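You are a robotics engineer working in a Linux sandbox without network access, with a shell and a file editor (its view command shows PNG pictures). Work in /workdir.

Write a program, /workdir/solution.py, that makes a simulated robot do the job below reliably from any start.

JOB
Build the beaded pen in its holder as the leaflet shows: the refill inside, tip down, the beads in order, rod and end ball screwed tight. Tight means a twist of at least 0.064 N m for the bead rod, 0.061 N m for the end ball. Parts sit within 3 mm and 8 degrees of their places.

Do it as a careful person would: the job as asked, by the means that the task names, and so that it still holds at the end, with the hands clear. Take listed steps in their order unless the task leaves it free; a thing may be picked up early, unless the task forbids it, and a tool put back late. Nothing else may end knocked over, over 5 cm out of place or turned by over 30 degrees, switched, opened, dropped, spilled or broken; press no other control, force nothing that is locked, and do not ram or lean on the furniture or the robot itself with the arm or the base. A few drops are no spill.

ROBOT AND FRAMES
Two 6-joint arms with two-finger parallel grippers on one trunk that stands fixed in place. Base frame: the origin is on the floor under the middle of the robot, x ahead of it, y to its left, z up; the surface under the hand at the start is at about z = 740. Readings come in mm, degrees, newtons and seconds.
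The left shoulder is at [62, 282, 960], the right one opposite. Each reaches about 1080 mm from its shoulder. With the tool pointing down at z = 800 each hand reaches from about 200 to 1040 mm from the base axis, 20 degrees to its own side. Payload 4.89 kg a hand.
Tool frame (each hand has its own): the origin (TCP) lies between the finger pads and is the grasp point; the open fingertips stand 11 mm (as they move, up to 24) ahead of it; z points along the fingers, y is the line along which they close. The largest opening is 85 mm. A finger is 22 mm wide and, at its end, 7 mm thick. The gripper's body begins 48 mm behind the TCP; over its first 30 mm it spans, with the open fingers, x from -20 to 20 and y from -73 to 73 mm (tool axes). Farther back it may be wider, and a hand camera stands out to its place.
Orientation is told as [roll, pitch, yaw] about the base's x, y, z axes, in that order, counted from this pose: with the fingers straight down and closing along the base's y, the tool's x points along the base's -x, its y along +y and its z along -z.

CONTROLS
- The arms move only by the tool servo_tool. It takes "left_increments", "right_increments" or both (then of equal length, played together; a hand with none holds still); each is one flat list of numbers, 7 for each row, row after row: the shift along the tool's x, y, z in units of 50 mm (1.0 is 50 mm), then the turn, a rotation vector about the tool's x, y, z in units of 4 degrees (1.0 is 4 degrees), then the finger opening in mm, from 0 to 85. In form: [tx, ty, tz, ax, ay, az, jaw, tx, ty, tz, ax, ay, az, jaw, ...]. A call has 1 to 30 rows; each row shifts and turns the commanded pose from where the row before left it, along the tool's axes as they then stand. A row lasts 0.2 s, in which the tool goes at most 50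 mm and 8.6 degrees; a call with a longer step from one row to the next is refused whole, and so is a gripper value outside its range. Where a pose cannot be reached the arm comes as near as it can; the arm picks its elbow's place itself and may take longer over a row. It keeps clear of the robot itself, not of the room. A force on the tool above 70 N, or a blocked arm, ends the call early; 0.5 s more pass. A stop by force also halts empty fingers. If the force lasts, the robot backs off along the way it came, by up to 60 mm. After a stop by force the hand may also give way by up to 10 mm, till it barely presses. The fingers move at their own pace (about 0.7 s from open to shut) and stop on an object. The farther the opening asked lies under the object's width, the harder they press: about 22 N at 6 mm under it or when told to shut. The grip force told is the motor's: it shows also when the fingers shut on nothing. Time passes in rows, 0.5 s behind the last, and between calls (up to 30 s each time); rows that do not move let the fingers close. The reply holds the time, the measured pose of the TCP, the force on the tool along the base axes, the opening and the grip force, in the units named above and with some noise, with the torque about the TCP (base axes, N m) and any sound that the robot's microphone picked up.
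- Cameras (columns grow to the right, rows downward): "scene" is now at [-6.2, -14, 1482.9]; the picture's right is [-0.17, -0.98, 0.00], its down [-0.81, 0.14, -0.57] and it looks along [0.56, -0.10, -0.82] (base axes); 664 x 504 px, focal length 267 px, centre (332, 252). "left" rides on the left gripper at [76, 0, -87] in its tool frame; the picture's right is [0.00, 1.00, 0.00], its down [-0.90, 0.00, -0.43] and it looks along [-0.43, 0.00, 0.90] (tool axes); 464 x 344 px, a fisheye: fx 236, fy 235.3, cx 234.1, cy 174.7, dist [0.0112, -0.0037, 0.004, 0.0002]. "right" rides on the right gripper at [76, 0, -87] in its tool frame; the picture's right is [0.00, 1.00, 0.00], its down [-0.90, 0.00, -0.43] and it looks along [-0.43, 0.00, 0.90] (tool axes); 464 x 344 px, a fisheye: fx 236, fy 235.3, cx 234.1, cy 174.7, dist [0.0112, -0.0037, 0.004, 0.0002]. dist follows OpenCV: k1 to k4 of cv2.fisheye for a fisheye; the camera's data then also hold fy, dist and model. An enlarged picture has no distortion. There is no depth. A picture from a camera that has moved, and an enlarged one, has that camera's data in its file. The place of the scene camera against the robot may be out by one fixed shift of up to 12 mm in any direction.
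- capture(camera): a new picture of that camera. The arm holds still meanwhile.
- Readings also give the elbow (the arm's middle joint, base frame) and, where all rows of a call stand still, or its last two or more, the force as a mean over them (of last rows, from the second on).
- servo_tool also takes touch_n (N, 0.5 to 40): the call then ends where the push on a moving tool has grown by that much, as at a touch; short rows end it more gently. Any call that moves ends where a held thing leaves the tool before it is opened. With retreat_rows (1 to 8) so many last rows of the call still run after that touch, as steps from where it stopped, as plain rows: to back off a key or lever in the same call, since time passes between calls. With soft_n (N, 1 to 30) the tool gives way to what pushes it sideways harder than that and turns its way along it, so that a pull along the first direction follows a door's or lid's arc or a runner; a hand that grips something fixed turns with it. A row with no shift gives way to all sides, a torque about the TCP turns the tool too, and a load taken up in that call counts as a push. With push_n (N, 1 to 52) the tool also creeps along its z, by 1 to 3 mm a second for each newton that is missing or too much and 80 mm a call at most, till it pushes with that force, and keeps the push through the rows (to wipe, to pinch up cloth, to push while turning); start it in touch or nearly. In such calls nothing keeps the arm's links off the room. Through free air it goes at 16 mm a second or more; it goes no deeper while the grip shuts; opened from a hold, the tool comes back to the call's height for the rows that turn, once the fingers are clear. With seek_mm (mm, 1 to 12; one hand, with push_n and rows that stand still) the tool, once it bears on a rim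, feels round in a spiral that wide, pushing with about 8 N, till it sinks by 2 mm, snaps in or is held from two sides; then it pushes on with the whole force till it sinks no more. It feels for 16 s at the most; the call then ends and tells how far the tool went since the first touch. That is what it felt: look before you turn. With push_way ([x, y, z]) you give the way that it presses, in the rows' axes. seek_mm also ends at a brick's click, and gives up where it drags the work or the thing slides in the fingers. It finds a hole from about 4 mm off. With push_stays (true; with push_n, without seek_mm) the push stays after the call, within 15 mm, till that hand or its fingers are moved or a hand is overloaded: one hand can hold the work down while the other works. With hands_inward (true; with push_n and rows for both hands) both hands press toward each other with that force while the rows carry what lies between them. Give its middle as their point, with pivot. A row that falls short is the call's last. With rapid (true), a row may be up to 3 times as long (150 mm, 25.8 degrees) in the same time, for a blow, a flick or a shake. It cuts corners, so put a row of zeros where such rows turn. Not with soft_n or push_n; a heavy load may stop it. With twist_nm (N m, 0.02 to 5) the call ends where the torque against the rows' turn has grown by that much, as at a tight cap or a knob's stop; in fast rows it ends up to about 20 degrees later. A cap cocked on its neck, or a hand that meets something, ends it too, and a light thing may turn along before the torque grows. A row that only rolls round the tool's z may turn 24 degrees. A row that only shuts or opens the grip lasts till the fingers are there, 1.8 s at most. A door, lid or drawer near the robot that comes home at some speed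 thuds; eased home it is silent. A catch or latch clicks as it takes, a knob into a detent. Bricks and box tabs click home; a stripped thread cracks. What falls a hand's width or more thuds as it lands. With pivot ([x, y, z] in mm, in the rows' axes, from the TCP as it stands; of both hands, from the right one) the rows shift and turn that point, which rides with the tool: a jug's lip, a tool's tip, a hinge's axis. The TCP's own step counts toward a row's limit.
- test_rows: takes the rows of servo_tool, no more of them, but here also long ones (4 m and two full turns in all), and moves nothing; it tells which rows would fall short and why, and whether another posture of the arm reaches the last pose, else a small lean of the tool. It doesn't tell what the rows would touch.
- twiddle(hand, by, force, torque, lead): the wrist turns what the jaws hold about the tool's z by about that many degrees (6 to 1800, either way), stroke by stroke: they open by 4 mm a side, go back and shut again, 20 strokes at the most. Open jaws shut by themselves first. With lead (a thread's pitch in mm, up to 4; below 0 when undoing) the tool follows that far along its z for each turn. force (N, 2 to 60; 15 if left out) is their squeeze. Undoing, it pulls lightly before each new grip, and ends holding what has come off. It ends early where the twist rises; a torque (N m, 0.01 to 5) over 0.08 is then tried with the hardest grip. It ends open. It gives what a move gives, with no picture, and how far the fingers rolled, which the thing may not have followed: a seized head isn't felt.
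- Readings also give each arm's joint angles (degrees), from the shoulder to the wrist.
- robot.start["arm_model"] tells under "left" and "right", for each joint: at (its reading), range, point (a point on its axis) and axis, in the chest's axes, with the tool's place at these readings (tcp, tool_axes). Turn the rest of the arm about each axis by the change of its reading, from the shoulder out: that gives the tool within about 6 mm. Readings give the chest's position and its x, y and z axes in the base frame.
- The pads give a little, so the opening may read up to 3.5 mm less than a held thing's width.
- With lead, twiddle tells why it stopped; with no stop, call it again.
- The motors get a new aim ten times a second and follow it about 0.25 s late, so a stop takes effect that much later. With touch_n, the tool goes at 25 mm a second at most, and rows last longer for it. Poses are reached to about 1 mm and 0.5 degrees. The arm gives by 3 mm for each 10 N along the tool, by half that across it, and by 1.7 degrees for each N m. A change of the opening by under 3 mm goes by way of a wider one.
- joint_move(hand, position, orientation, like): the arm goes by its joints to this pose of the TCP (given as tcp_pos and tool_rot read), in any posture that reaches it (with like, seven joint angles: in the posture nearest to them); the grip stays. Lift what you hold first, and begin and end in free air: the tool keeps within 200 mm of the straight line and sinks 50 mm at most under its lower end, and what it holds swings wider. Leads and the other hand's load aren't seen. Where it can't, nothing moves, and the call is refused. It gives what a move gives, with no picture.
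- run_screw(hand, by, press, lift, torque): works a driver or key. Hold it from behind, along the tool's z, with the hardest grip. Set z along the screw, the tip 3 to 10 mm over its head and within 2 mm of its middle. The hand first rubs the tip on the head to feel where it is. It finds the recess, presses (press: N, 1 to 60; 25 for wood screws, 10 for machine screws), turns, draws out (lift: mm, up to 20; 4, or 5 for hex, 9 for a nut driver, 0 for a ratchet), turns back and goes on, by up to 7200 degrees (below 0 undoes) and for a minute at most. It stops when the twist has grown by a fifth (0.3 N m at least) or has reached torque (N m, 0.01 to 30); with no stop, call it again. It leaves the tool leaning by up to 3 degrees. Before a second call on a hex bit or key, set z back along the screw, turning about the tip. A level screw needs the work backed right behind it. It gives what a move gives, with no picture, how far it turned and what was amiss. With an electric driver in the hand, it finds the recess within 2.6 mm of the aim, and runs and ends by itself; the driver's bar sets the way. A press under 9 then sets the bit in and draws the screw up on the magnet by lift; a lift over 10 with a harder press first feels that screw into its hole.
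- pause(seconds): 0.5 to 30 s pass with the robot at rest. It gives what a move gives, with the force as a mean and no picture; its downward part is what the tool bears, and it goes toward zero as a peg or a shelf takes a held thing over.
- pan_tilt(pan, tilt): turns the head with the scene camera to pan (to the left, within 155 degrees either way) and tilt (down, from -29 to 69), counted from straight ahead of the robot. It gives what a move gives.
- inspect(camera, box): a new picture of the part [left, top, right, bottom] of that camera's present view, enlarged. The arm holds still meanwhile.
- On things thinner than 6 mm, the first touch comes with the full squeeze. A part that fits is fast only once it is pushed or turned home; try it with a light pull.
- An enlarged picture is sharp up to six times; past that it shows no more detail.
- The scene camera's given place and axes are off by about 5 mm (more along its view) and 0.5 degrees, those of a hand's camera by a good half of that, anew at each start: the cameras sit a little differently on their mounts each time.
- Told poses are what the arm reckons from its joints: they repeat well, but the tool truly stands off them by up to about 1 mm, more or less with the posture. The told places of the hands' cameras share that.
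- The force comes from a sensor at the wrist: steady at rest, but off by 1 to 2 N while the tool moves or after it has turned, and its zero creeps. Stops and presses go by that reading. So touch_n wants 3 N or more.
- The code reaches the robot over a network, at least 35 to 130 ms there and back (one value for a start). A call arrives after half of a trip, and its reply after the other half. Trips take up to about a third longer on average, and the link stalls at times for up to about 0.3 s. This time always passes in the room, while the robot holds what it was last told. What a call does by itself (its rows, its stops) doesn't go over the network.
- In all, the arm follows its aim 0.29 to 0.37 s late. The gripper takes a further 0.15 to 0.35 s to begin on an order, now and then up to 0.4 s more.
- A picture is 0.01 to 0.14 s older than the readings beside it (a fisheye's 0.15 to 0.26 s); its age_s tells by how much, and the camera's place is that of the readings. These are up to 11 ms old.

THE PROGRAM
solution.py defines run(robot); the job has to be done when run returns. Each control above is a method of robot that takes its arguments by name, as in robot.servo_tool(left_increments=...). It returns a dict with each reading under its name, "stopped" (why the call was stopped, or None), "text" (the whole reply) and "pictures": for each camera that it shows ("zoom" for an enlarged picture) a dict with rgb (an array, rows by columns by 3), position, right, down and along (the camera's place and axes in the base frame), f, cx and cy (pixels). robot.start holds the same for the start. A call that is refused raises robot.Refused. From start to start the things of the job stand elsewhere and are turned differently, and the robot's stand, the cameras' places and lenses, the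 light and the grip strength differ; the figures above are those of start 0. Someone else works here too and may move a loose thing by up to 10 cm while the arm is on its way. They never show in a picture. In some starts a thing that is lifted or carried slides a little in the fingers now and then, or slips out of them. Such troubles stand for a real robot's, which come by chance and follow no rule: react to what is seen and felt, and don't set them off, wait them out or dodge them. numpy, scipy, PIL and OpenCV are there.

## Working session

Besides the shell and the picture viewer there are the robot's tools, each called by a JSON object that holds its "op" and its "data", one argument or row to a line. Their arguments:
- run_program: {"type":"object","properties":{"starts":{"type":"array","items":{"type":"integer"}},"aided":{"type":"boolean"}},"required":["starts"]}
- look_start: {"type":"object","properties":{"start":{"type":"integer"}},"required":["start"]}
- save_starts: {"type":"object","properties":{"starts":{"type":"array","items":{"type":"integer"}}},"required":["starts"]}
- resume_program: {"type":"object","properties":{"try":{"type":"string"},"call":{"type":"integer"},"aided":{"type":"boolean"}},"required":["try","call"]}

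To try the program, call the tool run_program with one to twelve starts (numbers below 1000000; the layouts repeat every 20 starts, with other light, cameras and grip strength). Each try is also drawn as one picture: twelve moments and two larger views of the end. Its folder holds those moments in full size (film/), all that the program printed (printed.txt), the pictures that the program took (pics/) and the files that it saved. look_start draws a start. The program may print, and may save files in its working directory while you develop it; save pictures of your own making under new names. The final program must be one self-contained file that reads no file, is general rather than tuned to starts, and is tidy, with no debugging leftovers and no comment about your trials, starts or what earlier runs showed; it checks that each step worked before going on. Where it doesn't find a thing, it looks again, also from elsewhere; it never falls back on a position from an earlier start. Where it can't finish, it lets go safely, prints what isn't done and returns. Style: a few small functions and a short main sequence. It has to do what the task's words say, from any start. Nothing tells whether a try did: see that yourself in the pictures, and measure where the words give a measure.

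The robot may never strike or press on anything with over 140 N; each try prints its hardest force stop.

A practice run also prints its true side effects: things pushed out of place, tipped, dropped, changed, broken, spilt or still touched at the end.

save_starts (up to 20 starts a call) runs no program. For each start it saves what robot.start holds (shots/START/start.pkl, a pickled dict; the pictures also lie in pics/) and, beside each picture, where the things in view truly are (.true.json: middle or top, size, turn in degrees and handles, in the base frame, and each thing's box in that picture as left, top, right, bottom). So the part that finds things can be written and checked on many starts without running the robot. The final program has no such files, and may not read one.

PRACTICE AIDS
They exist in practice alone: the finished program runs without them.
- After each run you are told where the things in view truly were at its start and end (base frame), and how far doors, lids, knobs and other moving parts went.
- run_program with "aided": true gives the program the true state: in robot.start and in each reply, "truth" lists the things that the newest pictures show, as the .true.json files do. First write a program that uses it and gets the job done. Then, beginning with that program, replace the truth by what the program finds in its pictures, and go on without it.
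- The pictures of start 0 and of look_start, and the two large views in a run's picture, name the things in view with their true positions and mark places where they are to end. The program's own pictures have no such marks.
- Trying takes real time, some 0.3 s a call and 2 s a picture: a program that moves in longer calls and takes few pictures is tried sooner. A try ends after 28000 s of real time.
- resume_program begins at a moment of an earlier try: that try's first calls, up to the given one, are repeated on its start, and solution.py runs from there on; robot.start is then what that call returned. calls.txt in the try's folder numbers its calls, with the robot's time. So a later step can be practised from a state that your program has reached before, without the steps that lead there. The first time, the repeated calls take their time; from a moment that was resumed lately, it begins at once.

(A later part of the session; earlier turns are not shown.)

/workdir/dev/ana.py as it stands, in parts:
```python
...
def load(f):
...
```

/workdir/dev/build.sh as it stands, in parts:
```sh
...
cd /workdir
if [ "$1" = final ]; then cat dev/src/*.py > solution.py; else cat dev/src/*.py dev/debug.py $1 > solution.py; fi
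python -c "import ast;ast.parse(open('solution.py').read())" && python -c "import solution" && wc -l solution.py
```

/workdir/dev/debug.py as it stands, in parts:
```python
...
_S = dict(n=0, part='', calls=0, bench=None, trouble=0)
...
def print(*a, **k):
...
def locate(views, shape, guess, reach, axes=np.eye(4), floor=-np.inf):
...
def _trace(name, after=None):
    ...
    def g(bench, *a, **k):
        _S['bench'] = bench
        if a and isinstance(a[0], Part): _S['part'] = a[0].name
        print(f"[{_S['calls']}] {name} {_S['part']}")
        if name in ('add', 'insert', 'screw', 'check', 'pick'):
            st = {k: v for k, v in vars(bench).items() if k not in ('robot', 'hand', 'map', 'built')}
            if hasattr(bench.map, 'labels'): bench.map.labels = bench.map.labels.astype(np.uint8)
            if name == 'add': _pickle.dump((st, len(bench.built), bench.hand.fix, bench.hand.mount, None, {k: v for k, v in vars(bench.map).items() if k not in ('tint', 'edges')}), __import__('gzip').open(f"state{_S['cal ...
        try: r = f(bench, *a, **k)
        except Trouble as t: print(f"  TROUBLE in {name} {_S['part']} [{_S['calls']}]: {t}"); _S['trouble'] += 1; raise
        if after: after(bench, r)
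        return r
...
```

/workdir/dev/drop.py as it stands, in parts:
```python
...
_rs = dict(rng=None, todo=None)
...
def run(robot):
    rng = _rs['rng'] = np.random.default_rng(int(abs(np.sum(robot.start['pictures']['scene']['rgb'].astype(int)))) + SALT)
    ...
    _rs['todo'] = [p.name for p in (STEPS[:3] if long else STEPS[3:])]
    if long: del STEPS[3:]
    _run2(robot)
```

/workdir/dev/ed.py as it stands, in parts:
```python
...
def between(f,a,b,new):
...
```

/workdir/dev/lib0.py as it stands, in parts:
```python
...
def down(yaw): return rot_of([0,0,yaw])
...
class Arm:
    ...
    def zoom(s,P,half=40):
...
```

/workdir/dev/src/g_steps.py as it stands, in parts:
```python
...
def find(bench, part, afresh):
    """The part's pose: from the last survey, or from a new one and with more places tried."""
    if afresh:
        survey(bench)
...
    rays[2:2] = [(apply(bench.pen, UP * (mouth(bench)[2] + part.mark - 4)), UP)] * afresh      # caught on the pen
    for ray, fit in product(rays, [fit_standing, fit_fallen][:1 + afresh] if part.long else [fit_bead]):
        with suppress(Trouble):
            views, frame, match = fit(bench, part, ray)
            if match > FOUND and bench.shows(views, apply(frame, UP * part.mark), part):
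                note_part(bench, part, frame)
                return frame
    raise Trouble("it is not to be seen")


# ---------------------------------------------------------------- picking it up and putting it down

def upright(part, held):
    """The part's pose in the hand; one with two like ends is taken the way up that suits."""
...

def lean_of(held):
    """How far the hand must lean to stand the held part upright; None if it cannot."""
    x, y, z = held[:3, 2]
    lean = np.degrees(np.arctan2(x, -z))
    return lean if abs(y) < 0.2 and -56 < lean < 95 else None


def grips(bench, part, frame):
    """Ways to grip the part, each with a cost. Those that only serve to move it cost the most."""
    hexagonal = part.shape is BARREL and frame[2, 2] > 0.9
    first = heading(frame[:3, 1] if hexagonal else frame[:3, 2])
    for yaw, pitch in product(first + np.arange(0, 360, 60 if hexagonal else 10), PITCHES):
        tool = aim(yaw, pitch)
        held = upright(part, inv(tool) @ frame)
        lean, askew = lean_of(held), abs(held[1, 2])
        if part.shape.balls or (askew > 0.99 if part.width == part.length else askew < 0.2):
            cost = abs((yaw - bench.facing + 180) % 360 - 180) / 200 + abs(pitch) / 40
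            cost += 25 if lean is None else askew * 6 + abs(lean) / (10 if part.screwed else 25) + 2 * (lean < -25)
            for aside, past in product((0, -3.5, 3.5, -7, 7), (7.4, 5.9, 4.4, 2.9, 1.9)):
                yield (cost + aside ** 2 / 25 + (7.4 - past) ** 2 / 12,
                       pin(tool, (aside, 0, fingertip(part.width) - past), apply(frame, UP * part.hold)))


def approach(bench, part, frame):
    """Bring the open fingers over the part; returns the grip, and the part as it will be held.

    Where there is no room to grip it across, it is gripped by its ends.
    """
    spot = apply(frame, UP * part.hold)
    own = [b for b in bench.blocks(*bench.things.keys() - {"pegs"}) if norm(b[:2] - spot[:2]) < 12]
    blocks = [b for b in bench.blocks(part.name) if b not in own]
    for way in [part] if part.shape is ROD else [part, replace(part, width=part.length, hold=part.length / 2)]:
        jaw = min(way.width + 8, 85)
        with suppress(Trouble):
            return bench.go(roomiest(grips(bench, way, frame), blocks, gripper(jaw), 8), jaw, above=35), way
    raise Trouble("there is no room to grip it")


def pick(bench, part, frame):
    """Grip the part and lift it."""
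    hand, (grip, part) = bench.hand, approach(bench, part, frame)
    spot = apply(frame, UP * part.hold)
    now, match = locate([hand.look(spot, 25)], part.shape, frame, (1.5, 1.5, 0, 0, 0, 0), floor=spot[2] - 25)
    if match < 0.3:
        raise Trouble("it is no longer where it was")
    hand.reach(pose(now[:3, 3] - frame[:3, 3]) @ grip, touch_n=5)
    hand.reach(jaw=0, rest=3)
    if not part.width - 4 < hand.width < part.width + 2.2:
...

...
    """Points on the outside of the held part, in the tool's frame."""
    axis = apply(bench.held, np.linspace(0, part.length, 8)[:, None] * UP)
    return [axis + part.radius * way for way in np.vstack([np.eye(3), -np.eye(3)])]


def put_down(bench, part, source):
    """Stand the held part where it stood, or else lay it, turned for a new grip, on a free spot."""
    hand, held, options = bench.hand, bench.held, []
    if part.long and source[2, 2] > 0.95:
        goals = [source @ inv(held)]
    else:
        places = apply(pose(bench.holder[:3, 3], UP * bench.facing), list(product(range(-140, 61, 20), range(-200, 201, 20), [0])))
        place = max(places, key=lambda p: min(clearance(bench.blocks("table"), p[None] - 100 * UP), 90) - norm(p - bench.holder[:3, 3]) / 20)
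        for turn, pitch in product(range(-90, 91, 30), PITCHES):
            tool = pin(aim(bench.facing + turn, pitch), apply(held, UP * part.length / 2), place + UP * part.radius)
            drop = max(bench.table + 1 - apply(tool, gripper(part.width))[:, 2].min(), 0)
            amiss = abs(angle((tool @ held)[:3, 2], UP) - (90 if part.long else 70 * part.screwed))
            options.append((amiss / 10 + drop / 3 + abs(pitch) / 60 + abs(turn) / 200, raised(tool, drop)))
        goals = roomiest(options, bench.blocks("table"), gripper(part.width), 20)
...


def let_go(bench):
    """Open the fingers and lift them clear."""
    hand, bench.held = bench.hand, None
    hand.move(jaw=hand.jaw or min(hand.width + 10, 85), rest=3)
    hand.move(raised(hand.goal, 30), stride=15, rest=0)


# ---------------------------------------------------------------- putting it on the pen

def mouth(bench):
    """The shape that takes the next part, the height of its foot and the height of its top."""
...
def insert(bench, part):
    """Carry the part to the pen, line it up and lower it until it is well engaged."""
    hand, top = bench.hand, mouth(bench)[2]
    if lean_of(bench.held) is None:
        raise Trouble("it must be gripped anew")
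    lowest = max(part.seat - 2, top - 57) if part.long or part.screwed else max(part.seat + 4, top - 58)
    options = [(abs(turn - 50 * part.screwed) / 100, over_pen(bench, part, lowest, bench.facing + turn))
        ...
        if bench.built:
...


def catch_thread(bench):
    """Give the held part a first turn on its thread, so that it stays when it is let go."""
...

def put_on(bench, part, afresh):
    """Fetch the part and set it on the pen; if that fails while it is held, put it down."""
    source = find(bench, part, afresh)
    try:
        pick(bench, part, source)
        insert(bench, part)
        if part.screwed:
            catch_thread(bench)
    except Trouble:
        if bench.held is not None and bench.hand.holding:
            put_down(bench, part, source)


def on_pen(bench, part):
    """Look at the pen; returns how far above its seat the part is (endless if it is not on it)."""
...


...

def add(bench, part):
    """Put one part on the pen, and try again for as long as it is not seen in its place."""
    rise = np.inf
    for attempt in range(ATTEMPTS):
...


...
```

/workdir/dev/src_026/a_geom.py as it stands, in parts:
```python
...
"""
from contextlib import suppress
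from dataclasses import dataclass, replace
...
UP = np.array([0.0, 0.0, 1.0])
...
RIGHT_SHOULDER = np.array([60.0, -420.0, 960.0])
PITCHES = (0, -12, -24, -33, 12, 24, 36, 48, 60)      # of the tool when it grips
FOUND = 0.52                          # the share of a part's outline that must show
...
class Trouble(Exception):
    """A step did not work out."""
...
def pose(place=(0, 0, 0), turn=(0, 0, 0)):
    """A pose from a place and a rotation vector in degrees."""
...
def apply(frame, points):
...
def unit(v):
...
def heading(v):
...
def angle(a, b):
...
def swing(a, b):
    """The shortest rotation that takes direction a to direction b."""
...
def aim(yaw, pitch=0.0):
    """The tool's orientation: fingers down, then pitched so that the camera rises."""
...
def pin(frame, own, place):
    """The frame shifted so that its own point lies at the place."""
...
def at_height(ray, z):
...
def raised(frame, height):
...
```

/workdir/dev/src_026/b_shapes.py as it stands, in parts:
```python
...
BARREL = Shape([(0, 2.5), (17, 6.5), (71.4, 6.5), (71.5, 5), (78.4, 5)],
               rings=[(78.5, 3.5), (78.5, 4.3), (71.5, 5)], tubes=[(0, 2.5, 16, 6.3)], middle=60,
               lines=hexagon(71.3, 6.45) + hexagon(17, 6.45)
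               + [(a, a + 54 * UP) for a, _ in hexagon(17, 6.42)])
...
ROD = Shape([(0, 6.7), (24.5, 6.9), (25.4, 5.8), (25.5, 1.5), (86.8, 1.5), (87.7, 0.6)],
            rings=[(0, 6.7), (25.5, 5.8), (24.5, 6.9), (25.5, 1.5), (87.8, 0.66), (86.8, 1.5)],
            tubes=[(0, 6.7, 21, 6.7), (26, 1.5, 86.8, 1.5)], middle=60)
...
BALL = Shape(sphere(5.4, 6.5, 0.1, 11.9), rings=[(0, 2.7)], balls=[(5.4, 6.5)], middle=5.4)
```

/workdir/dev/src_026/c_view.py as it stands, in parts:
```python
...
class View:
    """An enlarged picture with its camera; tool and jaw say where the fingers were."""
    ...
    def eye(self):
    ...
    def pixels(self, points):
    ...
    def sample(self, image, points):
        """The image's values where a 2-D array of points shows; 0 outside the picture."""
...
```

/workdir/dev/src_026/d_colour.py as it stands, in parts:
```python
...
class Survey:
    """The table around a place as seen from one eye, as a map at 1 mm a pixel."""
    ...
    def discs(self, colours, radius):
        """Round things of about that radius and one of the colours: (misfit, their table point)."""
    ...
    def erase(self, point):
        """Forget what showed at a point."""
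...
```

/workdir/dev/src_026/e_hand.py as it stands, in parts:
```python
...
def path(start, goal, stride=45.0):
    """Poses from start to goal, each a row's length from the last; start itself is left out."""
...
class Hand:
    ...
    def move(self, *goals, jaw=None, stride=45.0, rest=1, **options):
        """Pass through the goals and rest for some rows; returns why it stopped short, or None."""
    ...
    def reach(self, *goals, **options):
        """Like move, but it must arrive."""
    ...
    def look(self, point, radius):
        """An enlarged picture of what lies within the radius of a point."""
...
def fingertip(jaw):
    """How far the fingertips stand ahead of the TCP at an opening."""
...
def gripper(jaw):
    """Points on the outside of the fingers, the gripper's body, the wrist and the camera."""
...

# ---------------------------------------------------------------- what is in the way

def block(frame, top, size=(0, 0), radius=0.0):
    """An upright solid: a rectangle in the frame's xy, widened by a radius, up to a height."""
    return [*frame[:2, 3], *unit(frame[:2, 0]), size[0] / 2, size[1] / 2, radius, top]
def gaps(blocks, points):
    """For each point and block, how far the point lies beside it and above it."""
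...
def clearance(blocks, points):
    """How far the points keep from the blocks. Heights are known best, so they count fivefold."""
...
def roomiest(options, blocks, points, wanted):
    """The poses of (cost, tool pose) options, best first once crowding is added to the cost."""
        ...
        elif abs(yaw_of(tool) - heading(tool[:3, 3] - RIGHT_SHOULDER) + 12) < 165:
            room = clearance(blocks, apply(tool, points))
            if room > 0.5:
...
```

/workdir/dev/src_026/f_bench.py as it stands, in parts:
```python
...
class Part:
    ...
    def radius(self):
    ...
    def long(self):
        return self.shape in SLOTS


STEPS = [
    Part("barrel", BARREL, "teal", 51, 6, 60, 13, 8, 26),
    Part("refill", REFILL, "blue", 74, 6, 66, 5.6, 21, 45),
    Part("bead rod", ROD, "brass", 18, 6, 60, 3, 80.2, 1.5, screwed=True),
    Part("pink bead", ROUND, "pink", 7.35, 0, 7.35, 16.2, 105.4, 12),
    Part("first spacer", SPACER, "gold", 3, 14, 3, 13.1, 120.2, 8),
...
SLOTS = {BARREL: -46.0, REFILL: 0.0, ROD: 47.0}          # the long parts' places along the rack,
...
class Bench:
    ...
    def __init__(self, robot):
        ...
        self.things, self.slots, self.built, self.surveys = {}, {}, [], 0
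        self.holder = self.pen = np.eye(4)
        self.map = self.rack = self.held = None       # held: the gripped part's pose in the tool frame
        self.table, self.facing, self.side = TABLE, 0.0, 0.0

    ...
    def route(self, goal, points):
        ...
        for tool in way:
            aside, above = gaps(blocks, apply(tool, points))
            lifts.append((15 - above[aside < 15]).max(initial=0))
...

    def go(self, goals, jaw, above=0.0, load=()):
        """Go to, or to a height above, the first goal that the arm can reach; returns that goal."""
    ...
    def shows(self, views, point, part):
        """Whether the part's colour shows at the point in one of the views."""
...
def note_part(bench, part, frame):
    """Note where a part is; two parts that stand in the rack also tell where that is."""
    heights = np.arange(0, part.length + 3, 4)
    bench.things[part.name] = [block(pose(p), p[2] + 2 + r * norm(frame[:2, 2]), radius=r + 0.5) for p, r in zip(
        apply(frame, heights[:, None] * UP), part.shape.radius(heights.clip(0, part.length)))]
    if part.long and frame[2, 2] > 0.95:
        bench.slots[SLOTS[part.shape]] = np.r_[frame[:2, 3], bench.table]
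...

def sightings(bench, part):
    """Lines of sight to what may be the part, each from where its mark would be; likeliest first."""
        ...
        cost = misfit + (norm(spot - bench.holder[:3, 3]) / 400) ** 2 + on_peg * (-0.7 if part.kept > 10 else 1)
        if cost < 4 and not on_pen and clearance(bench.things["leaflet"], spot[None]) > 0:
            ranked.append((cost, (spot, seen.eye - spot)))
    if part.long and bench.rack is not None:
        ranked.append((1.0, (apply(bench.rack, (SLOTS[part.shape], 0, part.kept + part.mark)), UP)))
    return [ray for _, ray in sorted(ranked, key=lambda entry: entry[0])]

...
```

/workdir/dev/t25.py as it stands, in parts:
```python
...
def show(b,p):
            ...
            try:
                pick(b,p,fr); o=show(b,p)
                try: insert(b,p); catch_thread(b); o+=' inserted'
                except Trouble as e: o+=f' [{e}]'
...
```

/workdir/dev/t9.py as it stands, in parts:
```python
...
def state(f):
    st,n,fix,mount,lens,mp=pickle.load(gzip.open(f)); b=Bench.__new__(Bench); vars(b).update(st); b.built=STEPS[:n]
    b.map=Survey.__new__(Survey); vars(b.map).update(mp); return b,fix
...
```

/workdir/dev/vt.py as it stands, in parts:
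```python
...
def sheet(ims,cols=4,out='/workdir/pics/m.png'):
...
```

```bash
cd /workdir; cat >> dev/sv.py <<'EOF'
def surveys5(d):
    out=[];fs=sorted(glob.glob(d+'/pics/*zoom.json'))[4:]
    js=[json.load(open(f)) for f in fs]; i=0
    while i+4<len(fs):
        if js[i]['position'][2]>1120 and all(norm(np.subtract(js[i+k]['position'],js[i]['position']))<2 for k in (1,2,3,4)):
            out.append((int(os.path.basename(fs[i])[:3]),fs[i:i+5])); i+=5
        else: i+=1
    return out
EOF
cat > dev/t26.py <<'EOF'
from dev.sv import *
ims=[]
for d,lo,c in (('runs/027_start13',500,(359.6,-284.4,745.5)),('runs/027_start15',380,(652.7,-21.9,744.7))):
    b,fix=state(sorted(glob.glob(d+'/state*'))[-1]); c=np.array(c); lo=int(re.search(r'(\d+)\.pkl',sorted(glob.glob(d+'/state*'))[-1]).group(1))
    for n,files in surveys5(d)[-4:]:
        vs=[View(load(f),fix) for f in files]; b.map=s=Survey(vs,b.holder[:3,3]); r=sightings(b,STEPS[8])
        k=[i for i,ray in enumerate(r) if norm(at_height(ray,c[2])-c)<10]
        x,y=(at_height((s.eye,c-s.eye),s.corner[2])-s.corner)[:2].round().astype(int)
        D=sorted([(round(m/2,2),round(norm(p[0]-s.corner[:2]-(x,y)))) for m,p in s.discs(['steel'],6.5)])
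        print(d[5:],n,k,len(r),s.tint[y-3:y+4,x-3:x+4].mean((0,1)),[q for q in D if q[1]<10],[q[0] for q in D[:6]])
        v=[v for v in vs if v.sample(np.ones(v.rgb.shape[:2],np.float32),c[None,None])[0,0]>.99][-1]; u,w=v.pixels(c).astype(int)
        ims.append(Image.fromarray(v.rgb.astype(np.uint8)).crop((u-25,w-25,u+25,w+25)).resize((200,200),Image.BICUBIC))
sheet(ims,4)
EOF
python -m dev.t26
```

```text
027_start13 512 [6] 219 [-0.13  0.3  -0.15] [(np.float64(0.69), 2)] [np.float64(0.53), np.float64(0.59), np.float64(0.66), np.float64(0.69), np.float64(0.69), np.float64(0.7)]
027_start13 565 [5] 205 [-0.16  0.27 -0.43] [(np.float64(0.76), 1)] [np.float64(0.59), np.float64(0.63), np.float64(0.64), np.float64(0.7), np.float64(0.71), np.float64(0.72)]
027_start13 618 [6] 271 [-0.08  0.25 -0.13] [(np.float64(0.75), 2)] [np.float64(0.51), np.float64(0.55), np.float64(0.58), np.float64(0.65), np.float64(0.65), np.float64(0.65)]
027_start13 670 [3] 269 [-0.14  0.28 -0.36] [(np.float64(0.5), 2)] [np.float64(0.5), np.float64(0.6), np.float64(0.61), np.float64(0.62), np.float64(0.7), np.float64(0.7)]
027_start15 480 [6] 315 [-0.12  0.26 -0.31] [(np.float64(0.7), 5)] [np.float64(0.56), np.float64(0.59), np.float64(0.62), np.float64(0.65), np.float64(0.65), np.float64(0.67)]
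027_start15 533 [7] 271 [-0.16  0.26 -0.33] [(np.float64(0.74), 3)] [np.float64(0.46), np.float64(0.52), np.float64(0.58), np.float64(0.6), np.float64(0.63), np.float64(0.65)]
027_start15 585 [10] 314 [-0.13  0.29 -0.37] [(np.float64(0.8), 6)] [np.float64(0.11), np.float64(0.42), np.float64(0.44), np.float64(0.57), np.float64(0.58), np.float64(0.61)]
027_start15 639 [4] 319 [-0.13  0.27 -0.3 ] [(np.float64(0.58), 4)] [np.float64(0.48), np.float64(0.49), np.float64(0.52), np.float64(0.58), np.float64(0.6), np.float64(0.62)]
```

View /workdir/pics/m.png

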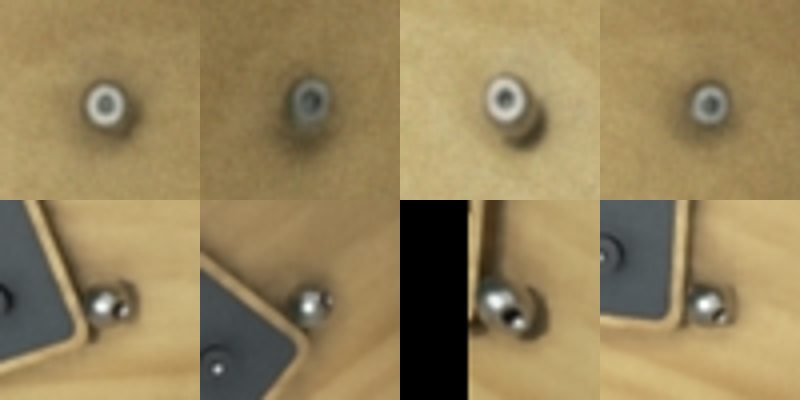

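```bash
cd /workdir; sed -n '/DROP first spacer/,/add yellow/p' runs/027_start3/log.txt | grep -E "DROP|TROUBLE|fit_bead m=0.[6-9].*d \[ *-?0\.|REACH|tool |put_down|RISE.*[0-9] lean" | grep -v "RISE.*inf" | cut -c1-125 | head -30; grep -h TROUBLE runs/027_start{1,7,13,15}/log.txt | grep -v "on purpose\|end ball" | cut -c1-120
```

```text
  DROP first spacer at row 5 of 10 [603.27  45.91 953.94]
  TROUBLE in insert first spacer [334]: dropped on purpose
    tool [697.86 -89.05 799.1 ] yaw 54 tilt 0 w 13.3 held [ 0.54  0.   18.67] [ 0.   -0.01 -1.  ] foot [  52.28 -184.92   38.
    tool [600.94  76.86 885.3 ] yaw 57 tilt 1 w 13.3 held [ 0.75 -0.14 18.43] [-0. -0. -1.] foot [  0.37   0.07 124.62]
    RISE first spacer 0.19 lean 0.0 
    tool [ 832.17 -101.37  790.53] yaw 52 tilt 0 w 18.7 held [ 0.32 -0.   18.46] [ 0.    0.01 -1.  ] foot [ 179.38 -230.39   
  DROP dotted bead at row 11 of 14 [600.78  76.47 971.63]
  TROUBLE in insert dotted bead [390]: dropped on purpose
  TROUBLE in find dotted bead [441]: it is not to be seen
  TROUBLE in pick dotted bead [493]: there is no room to grip it
  TROUBLE in find dotted bead [546]: it is not to be seen
  TROUBLE in find dotted bead [598]: it is not to be seen
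  TROUBLE in pick dotted bead [644]: there is no room to grip it
  TROUBLE in add dotted bead [652]: the dotted bead could not be put in its place
    fit986 fit_bead m=0.87 at [569.72  24.34 741.96] tilt 0.5 d [ 0.35  0.08 -8.28] [-0.4 -0.4  0. ]
    tool [569.89  24.03 790.1 ] yaw 56 tilt 0 w 13.3 held [ 0.03  0.   22.64] [ 0.    0.01 -1.  ] foot [-42.71 -43.05  25.24]
  DROP second spacer at row 5 of 10 [590.29  58.89 974.51]
  TROUBLE in insert second spacer [673]: dropped on purpose
    RISE second spacer -5.9 lean 0.3 
    fit991 fit_bead m=0.90 at [ 653.45 -113.06  760.32] tilt 0.0 d [ 0.93  3.33 10.07] [0. 0. 0.]
    fit994 fit_bead m=0.86 at [581.54  45.61 742.28] tilt 0.5 d [-0.33  1.78 -7.96] [-0.4 -0.4 -0. ]
  TROUBLE in pick second spacer [700]: there is no room to grip it
    RISE second spacer -5.9 lean 0.4 
    fit999 fit_bead m=0.85 at [581.67  45.53 742.21] tilt 0.2 d [ 0.89 -0.96 -8.04] [-0.1 -0.1 -0. ]
  TROUBLE in pick second spacer [721]: there is no room to grip it
    RISE second spacer -5.9 lean 0.4 
    fit1004 fit_bead m=0.84 at [581.52  45.72 742.16] tilt 0.1 d [-0.08  0.74 -8.08] [ 0.1 -0.1 -0. ]
  TROUBLE in pick second spacer [742]: there is no room to grip it
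    RISE second spacer -5.81 lean 0.4 
    fit1009 fit_bead m=0.88 at [581.44  45.74 742.2 ] tilt 0.5 d [ 0.42  0.39 -8.05] [-0.3 -0.4 -0. ]
  TROUBLE in insert yellow bead [397]: it must be gripped anew
  TROUBLE in insert pink bead [187]: it must be gripped anew
  TROUBLE in insert dotted bead [360]: the hand cannot get there
```

```bash
cd /workdir; cat > dev/tmp.py <<'EOF'
from dev.ed import *
sub('e_hand.py', '''

# ---------------------------------------------------------------- what is in the way
''', '''

def with_arm(tool, points):
    """The tool's points in the base frame, with points under the wrist joints that carry it."""
    wrist = apply(tool, -242 * UP)
    out = wrist - RIGHT_SHOULDER
    side = apply(pose(turn=UP * (heading(out) - np.degrees(np.arcsin(134 / max(norm(out[:2]), 134))))), (0, 1, 0))
    joint = wrist + 100 * unit(np.cross(side, tool[:3, 2]))
    return np.vstack([apply(tool, points), joint - np.arange(-60, 200, 30)[:, None] * side - 70 * UP])


# ---------------------------------------------------------------- what is in the way
''', 'room = clearance(blocks, apply(tool, points))', 'room = clearance(blocks, with_arm(tool, points))')
sub('f_bench.py', 'aside, above = gaps(blocks, apply(tool, points))', 'aside, above = gaps(blocks, with_arm(tool, points))',
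 '''        self.holder = self.pen = np.eye(4)
''', '''        self.missed, self.laid = defaultdict(list), {}       # by part: where it was not; where it was put down
        self.holder = self.pen = np.eye(4)
''', '''        if cost < 4 and not on_pen and clearance(bench.things["leaflet"], spot[None]) > 0:
            ranked.append((cost, (spot, seen.eye - spot)))''', '''        if cost < 4 and not on_pen and clearance(bench.things["leaflet"], spot[None]) > 0:
            ranked.append((cost, (spot, seen.eye - spot)))''',
 '''    return [ray for _, ray in sorted(ranked, key=lambda entry: entry[0])]''',
 '''    ranked.sort(key=lambda entry: entry[0] + sum(norm(entry[1][0] - spot) < 15 for spot in bench.missed[part]))
    return [ray for _, ray in ranked]''',
 '''    heights = np.arange(0, part.length + 3, 4)
    bench.things[part.name] = [block(pose(p), p[2] + 2 + r * norm(frame[:2, 2]), radius=r + 0.5) for p, r in zip(
        apply(frame, heights[:, None] * UP), part.shape.radius(heights.clip(0, part.length)))]
''', '''    bench.things[part.name] = [block(pose(p), p[2] + 2 + r * norm(frame[:2, 2]), radius=r + 0.5) for p, r in part.slices(frame)]
''', '''        return self.shape in SLOTS
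''', '''        return self.shape in SLOTS

    def slices(self, frame):
        """Points along its axis, each with the radius there."""
        heights = np.linspace(0, self.length, 3 + int(self.length / 4))
        return zip(apply(frame, heights[:, None] * UP), self.shape.radius(heights))
''')
sub('a_geom.py', 'from contextlib', 'from collections import defaultdict\nfrom contextlib')
between('g_steps.py', '    rays = sightings(bench, part)[:5', '''    raise Trouble("it is not to be seen")''', '''    rays = sightings(bench, part)[:5 if afresh else 3]
    rays[2:2] = [(apply(bench.pen, UP * (mouth(bench)[2] + part.mark - 4)), UP)] * afresh      # caught on the pen
    rays[:0] = [(bench.laid.pop(part), UP)] if part in bench.laid else []
    for ray in rays:
        for fit in [fit_standing, fit_fallen][:1 + afresh] if part.long else [fit_bead]:
            with suppress(Trouble):
                views, frame, match = fit(bench, part, ray)
                if match > FOUND and bench.shows(views, apply(frame, UP * part.mark), part):
                    sunk = max(bench.table - p[2] + r * norm(frame[:2, 2]) for p, r in part.slices(frame))
                    return raised(frame, max(sunk, 0))
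        bench.missed[part].append(ray[0])
''')
between('g_steps.py', 'def grips', 'def held_points', '''def grips(bench, part, frame):
    """Ways to grip the part, each with a cost. Those that only serve to move it cost the most."""
    hexagonal = part.shape is BARREL and frame[2, 2] > 0.9
    first = heading(frame[:3, 1] if hexagonal else frame[:3, 2])
    for yaw, pitch in product(first + np.arange(0, 360, 60 if hexagonal else 10), PITCHES):
        tool = aim(yaw, pitch)
        held = upright(part, inv(tool) @ frame)
        lean, askew = lean_of(part, held), abs(held[1, 2])
        if part.shape.balls or (askew > 0.99 if part.width == part.length else askew < 0.2):
            cost = abs((yaw - bench.facing + 180) % 360 - 180) / 200 + abs(pitch) / 40 + askew * 6 * (lean is not None)
            cost += 25 if lean is None else abs(lean) / 25 * part.screwed + (lean / 38) ** 2 + 2 * (lean < -25)
            for aside, past in product((0, -3.5, 3.5, -7, 7), (7.4, 5.9, 4.4, 2.9, 1.9)):
                yield (cost + aside ** 2 / (100 if part.long and frame[2, 2] < 0.5 else 25) + (7.4 - past) ** 2 / 12,
                       pin(tool, (aside, 0, fingertip(part.width) - past), apply(frame, UP * part.hold)))


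def approach(bench, part, frame):
    """Bring the open fingers over the part; returns the grip, and the part as it will be held.

    Where there is no room for the usual grip, it is gripped at another height or by its ends.
    """
    spot = apply(frame, UP * part.hold)
    own = [b for b in bench.blocks(*bench.things.keys() - {"pegs"}) if norm(b[:2] - spot[:2]) < 12]
    blocks = [b for b in bench.blocks(part.name) if b not in own]
    ways = [part] + [replace(part, hold=z, width=2 * part.shape.radius(z)) for z in (40, 19) if part.long]
    for way in ways + [replace(part, width=part.length, hold=part.length / 2)] * (part.shape is not ROD):
        jaw = min(way.width + 8, 85)
        with suppress(Trouble):
            return bench.go(roomiest(grips(bench, way, frame), blocks, gripper(jaw), 8), jaw, above=35), way
    raise Trouble("there is no room to grip it")


def pick(bench, part, frame):
    """Grip the part and lift it; returns whether it can go on the pen in that grip."""
    note_part(bench, part, frame)
    hand, (grip, way) = bench.hand, approach(bench, part, frame)
    spot = apply(frame, UP * way.hold)
    now, match = locate([hand.look(spot, 25)], part.shape, frame, (1.5, 1.5, 0, 0, 0, 0), floor=spot[2] - 25)
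    if match < 0.3:
        raise Trouble("it is no longer where it was")
    hand.reach(pose(now[:3, 3] - frame[:3, 3]) @ grip, touch_n=5)
    hand.reach(jaw=0, rest=3)
    if not way.width - 4 < hand.width < way.width + 2.5:
        raise Trouble("the fingers missed it")
    held = upright(part, inv(hand.tool) @ now)
    axis, middle = held[:3, 2], apply(held, UP * way.hold) * (1, 0, 1)
    if not part.shape.balls and abs(axis[1]) < 0.5:                  # the flat pads straighten it
        held = swing(axis, axis * (1, 0, 1)) @ held
    bench.held = pin(held, UP * way.hold, middle)
    del bench.things[part.name]
    bench.map.erase(apply(frame, UP * part.mark))
    hand.reach(raised(hand.goal, 45 if part.long else 25), stride=15, rest=0)
    return lean_of(way, bench.held) is not None


''')
between('g_steps.py', 'def held_points', 'def let_go', '''def held_points(bench, part):
    """Points on the outside of the held part, in the tool's frame."""
    return [p + r * np.vstack([np.eye(3), -np.eye(3)]) for p, r in part.slices(bench.held)]


def free_place(bench, part):
    """Where to lay a part. The ball would roll hole up on the table, so it goes on a hole of the rack."""
    if part.shape is BALL and bench.rack is not None:
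        return apply(bench.rack, 35 * UP)
    centre = bench.holder[:3, 3]
    places = apply(pose(centre, UP * bench.facing), list(product(range(-140, 61, 20), range(-200, 201, 20), [0])))
    return max(places, key=lambda p: min(clearance(bench.blocks("table"), p[None] - 100 * UP), 90) - norm(p - centre) / 20)


def put_down(bench, part, source):
    """Stand the held part where it stood, or else lay it down, turned for a better grip."""
    hand, held, options = bench.hand, bench.held, []
    if part.long and source[2, 2] > 0.95:
        goals = [source @ inv(held)]
    else:
        place = free_place(bench, part)
        for turn, pitch in product(range(-150, 151, 30), PITCHES):
            tool = pin(aim(bench.facing + turn, pitch), apply(held, UP * part.length / 2), place + UP * part.radius)
            drop = max(place[2] + 2 - apply(tool, gripper(part.width))[:, 2].min(), 0)
            amiss = abs(angle((tool @ held)[:3, 2], UP) - (90 if part.long else 60 * part.screwed))
            options.append((amiss / 10 + drop / 3 + abs(pitch) / 60 + abs(turn) / 200, raised(tool, drop)))
        goals = roomiest(options, bench.blocks("table"), gripper(part.width), 20)
    hand.move(bench.go(goals, 0, above=45, load=held_points(bench, part)), touch_n=4)
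    bench.laid[part] = apply(hand.tool @ held, UP * part.mark)


''')
sub('g_steps.py', '''def lean_of(held):
    """How far the hand must lean to stand the held part upright; None if it cannot."""''', '''def lean_of(part, held):
    """How far the hand must lean to set the held part on the pen; None if that grip does not serve."""''',
 'return lean if abs(y) < 0.2 and -56 < lean < 95 else None', 'return lean if part in STEPS and abs(y) < 0.2 and -56 < lean < 95 else None',
 '''    if lean_of(bench.held) is None:
        raise Trouble("it must be gripped anew")
''', '')
between('g_steps.py', 'def put_on', 'def on_pen', '''def put_on(bench, part, afresh):
    """Fetch the part and set it on the pen; if that cannot be done in this grip, put it down."""
    source = find(bench, part, afresh)
    with suppress(Trouble):
        if pick(bench, part, source):
            insert(bench, part)
            return catch_thread(bench) if part.screwed else None
    if bench.held is not None and bench.hand.holding:
        put_down(bench, part, source)


''')
sub('dev/drop.py', "    if long: del STEPS[3:]\n", "    _rs['long'] = long\n", "def add(bench, part):\n", "def add(bench, part):\n    if _rs['long'] and not part.long: raise Trouble('end of the long test')\n")
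sub('dev/debug.py', "_S['trouble'] += 1; raise", "_S['trouble'] += 1; 'no room' in str(t) and _pickle.dump((bench.things, bench.pen, len(bench.built), a[1], bench.table, bench.facing), open(f\"noroom{_S['calls']:03d}.pkl\", 'wb')); raise",
  "not in ('robot', 'hand', 'map', 'built')", "not in ('robot', 'hand', 'map', 'built', 'missed', 'laid')")
sub('dev/t9.py', "b.built=STEPS[:n]", "b.built=STEPS[:n]; b.missed=defaultdict(list); b.laid={}")
sub('dev/t25.py', "pick(b,p,fr); o=show(b,p)\n                try: insert(b,p); catch_thread(b); o+=' inserted'", "ok=pick(b,p,fr); o=show(b,p)\n                try:\n                    if ok: insert(b,p); o+=' inserted at '+show(b,p)[:18]; catch_thread(b)")
EOF
python -m dev.tmp; timeout 570 python -m dev.t25 | grep -A1 -E "^(barrel|refill|bead rod|pink bead|first spacer|end ball) (lying|down)|end ball up"
```

```text
barrel lying yaw 151 pitch -33 at [ 525.84 -120.    813.34] held [ 7.   0.  21.5] [ 0.84  0.   -0.54] inserted at yaw -74 pitch 57 a
      down yaw -30 pitch -33 at [593.56 193.76 768.52] held [ 7.   0.  21.5] [ 0.84  0.   -0.54] axis 90 t1
barrel down yaw 1 pitch 0 at [ 520.  -120.   820.4] held [-0.  0. 17.] [-0. -0.  1.]
      down yaw -90 pitch 60 at [618.59 196.17 763.8 ] held [-0.  0. 17.] [-0. -0.  1.] axis 120 t1
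--
refill lying yaw 151 pitch -0 at [ 520.  -120.   810.3] held [-0.   0.  22.5] [ 1. -0. -0.] inserted at yaw -60 pitch 90 a
      down yaw 0 pitch -0 at [596.31 180.06 766.47] held [-0.  -0.  22.5] [ 1. -0. -0.] axis 90 t1
refill down yaw 1 pitch -0 at [ 520.  -120.   813.4] held [ 0.  0. 17.] [ 0. -0.  1.]
      down yaw 90 pitch 60 at [624.51 185.49 763.8 ] held [ 0.  0. 17.] [ 0. -0.  1.] axis 120 t1
--
bead rod lying yaw -29 pitch 60 at [ 533.82 -120.    807.96] held [-7.  0. 20.] [-0.5   0.   -0.87] inserted at yaw 40 pitch -30 a
      down yaw 90 pitch 60 at [605.66 219.51 763.8 ] held [-7. -0. 20.] [-0.5   0.   -0.87] axis 90 t1
bead rod down yaw 1 pitch -0 at [ 520.  -120.   829.7] held [-0.  0. 17.] [ 0. -0.  1.]
      down yaw 90 pitch 60 at [619.83 193.94 763.8 ] held [-0.  0. 17.] [ 0. -0.  1.] axis 120 t1
--
pink bead lying yaw -29 pitch -33 at [ 511.23 -120.    793.04] held [ 3.5  0.  21.5] [ 0.84 -0.   -0.54] inserted at yaw -60 pitch 57 a
      down yaw 90 pitch 48 at [611.32 209.3  766.57] held [ 3.5 -0.  21.5] [ 0.84 -0.   -0.54] axis 9 t1
pink bead down yaw 1 pitch -0 at [ 520.   -120.    790.65] held [ 0.  -0.  18.5] [-0. -0. -1.] inserted at yaw -0 pitch -0 at
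      down yaw -0 pitch -0 at [620.19 193.29 766.77] held [ 0.   0.  18.5] [-0. -0. -1.] axis 0 t1
--
first spacer lying yaw -29 pitch -12 at [ 515.53 -120.    792.63] held [-0.   0.  21.5] [ 0.98  0.   -0.21] inserted at yaw -60 pitch 78 a
      down yaw 90 pitch 60 at [611.17 209.57 763.8 ] held [-0.   0.  21.5] [ 0.98  0.   -0.21] axis 18 t1
first spacer down yaw 1 pitch -0 at [ 520.  -120.   790.4] held [-0.  -0.  22.5] [-0.  0. -1.] inserted at yaw -0 pitch -0 at
      down yaw -0 pitch -0 at [620.19 193.29 769.22] held [-0.   0.  22.5] [-0.  0. -1.] axis 0 t8
--
end ball up yaw 1 pitch -0 at [ 520.  -120.   791.9] held [ 0.   0.  21.5] [-0.  0. -1.] inserted at yaw 40 pitch -0 at
      down yaw 60 pitch -24 at [490.24  69.17 803.83] held [ 0.   0.  21.5] [-0. -0. -1.] axis 24 t2
end ball lying yaw -29 pitch 60 at [ 535.12 -120.    788.31] held [-7.   0.  21.5] [-0.5   0.   -0.87] inserted at yaw 40 pitch -30 a
      down yaw 60 pitch 24 at [490.43  79.59 803.83] held [-7.  -0.  21.5] [-0.5   0.   -0.87] axis 54 t1
end ball down yaw 1 pitch 0 at [ 520.  -120.   791.5] held [-0.  0. 20.] [-0. -0.  1.]
      down yaw 60 pitch -24 at [490.25  69.33 803.83] held [-0.  0. 20.] [-0. -0.  1.] axis 156 t1
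```

```bash
cd /workdir && wc -l dev/src/* && ls
```

```text
   93 dev/src/a_geom.py
   75 dev/src/b_shapes.py
  149 dev/src/c_view.py
  103 dev/src/d_colour.py
  153 dev/src/e_hand.py
  255 dev/src/f_bench.py
  350 dev/src/g_steps.py
 1178 total
dev
log.txt
pics
runs
shots
solution.py
start0
```

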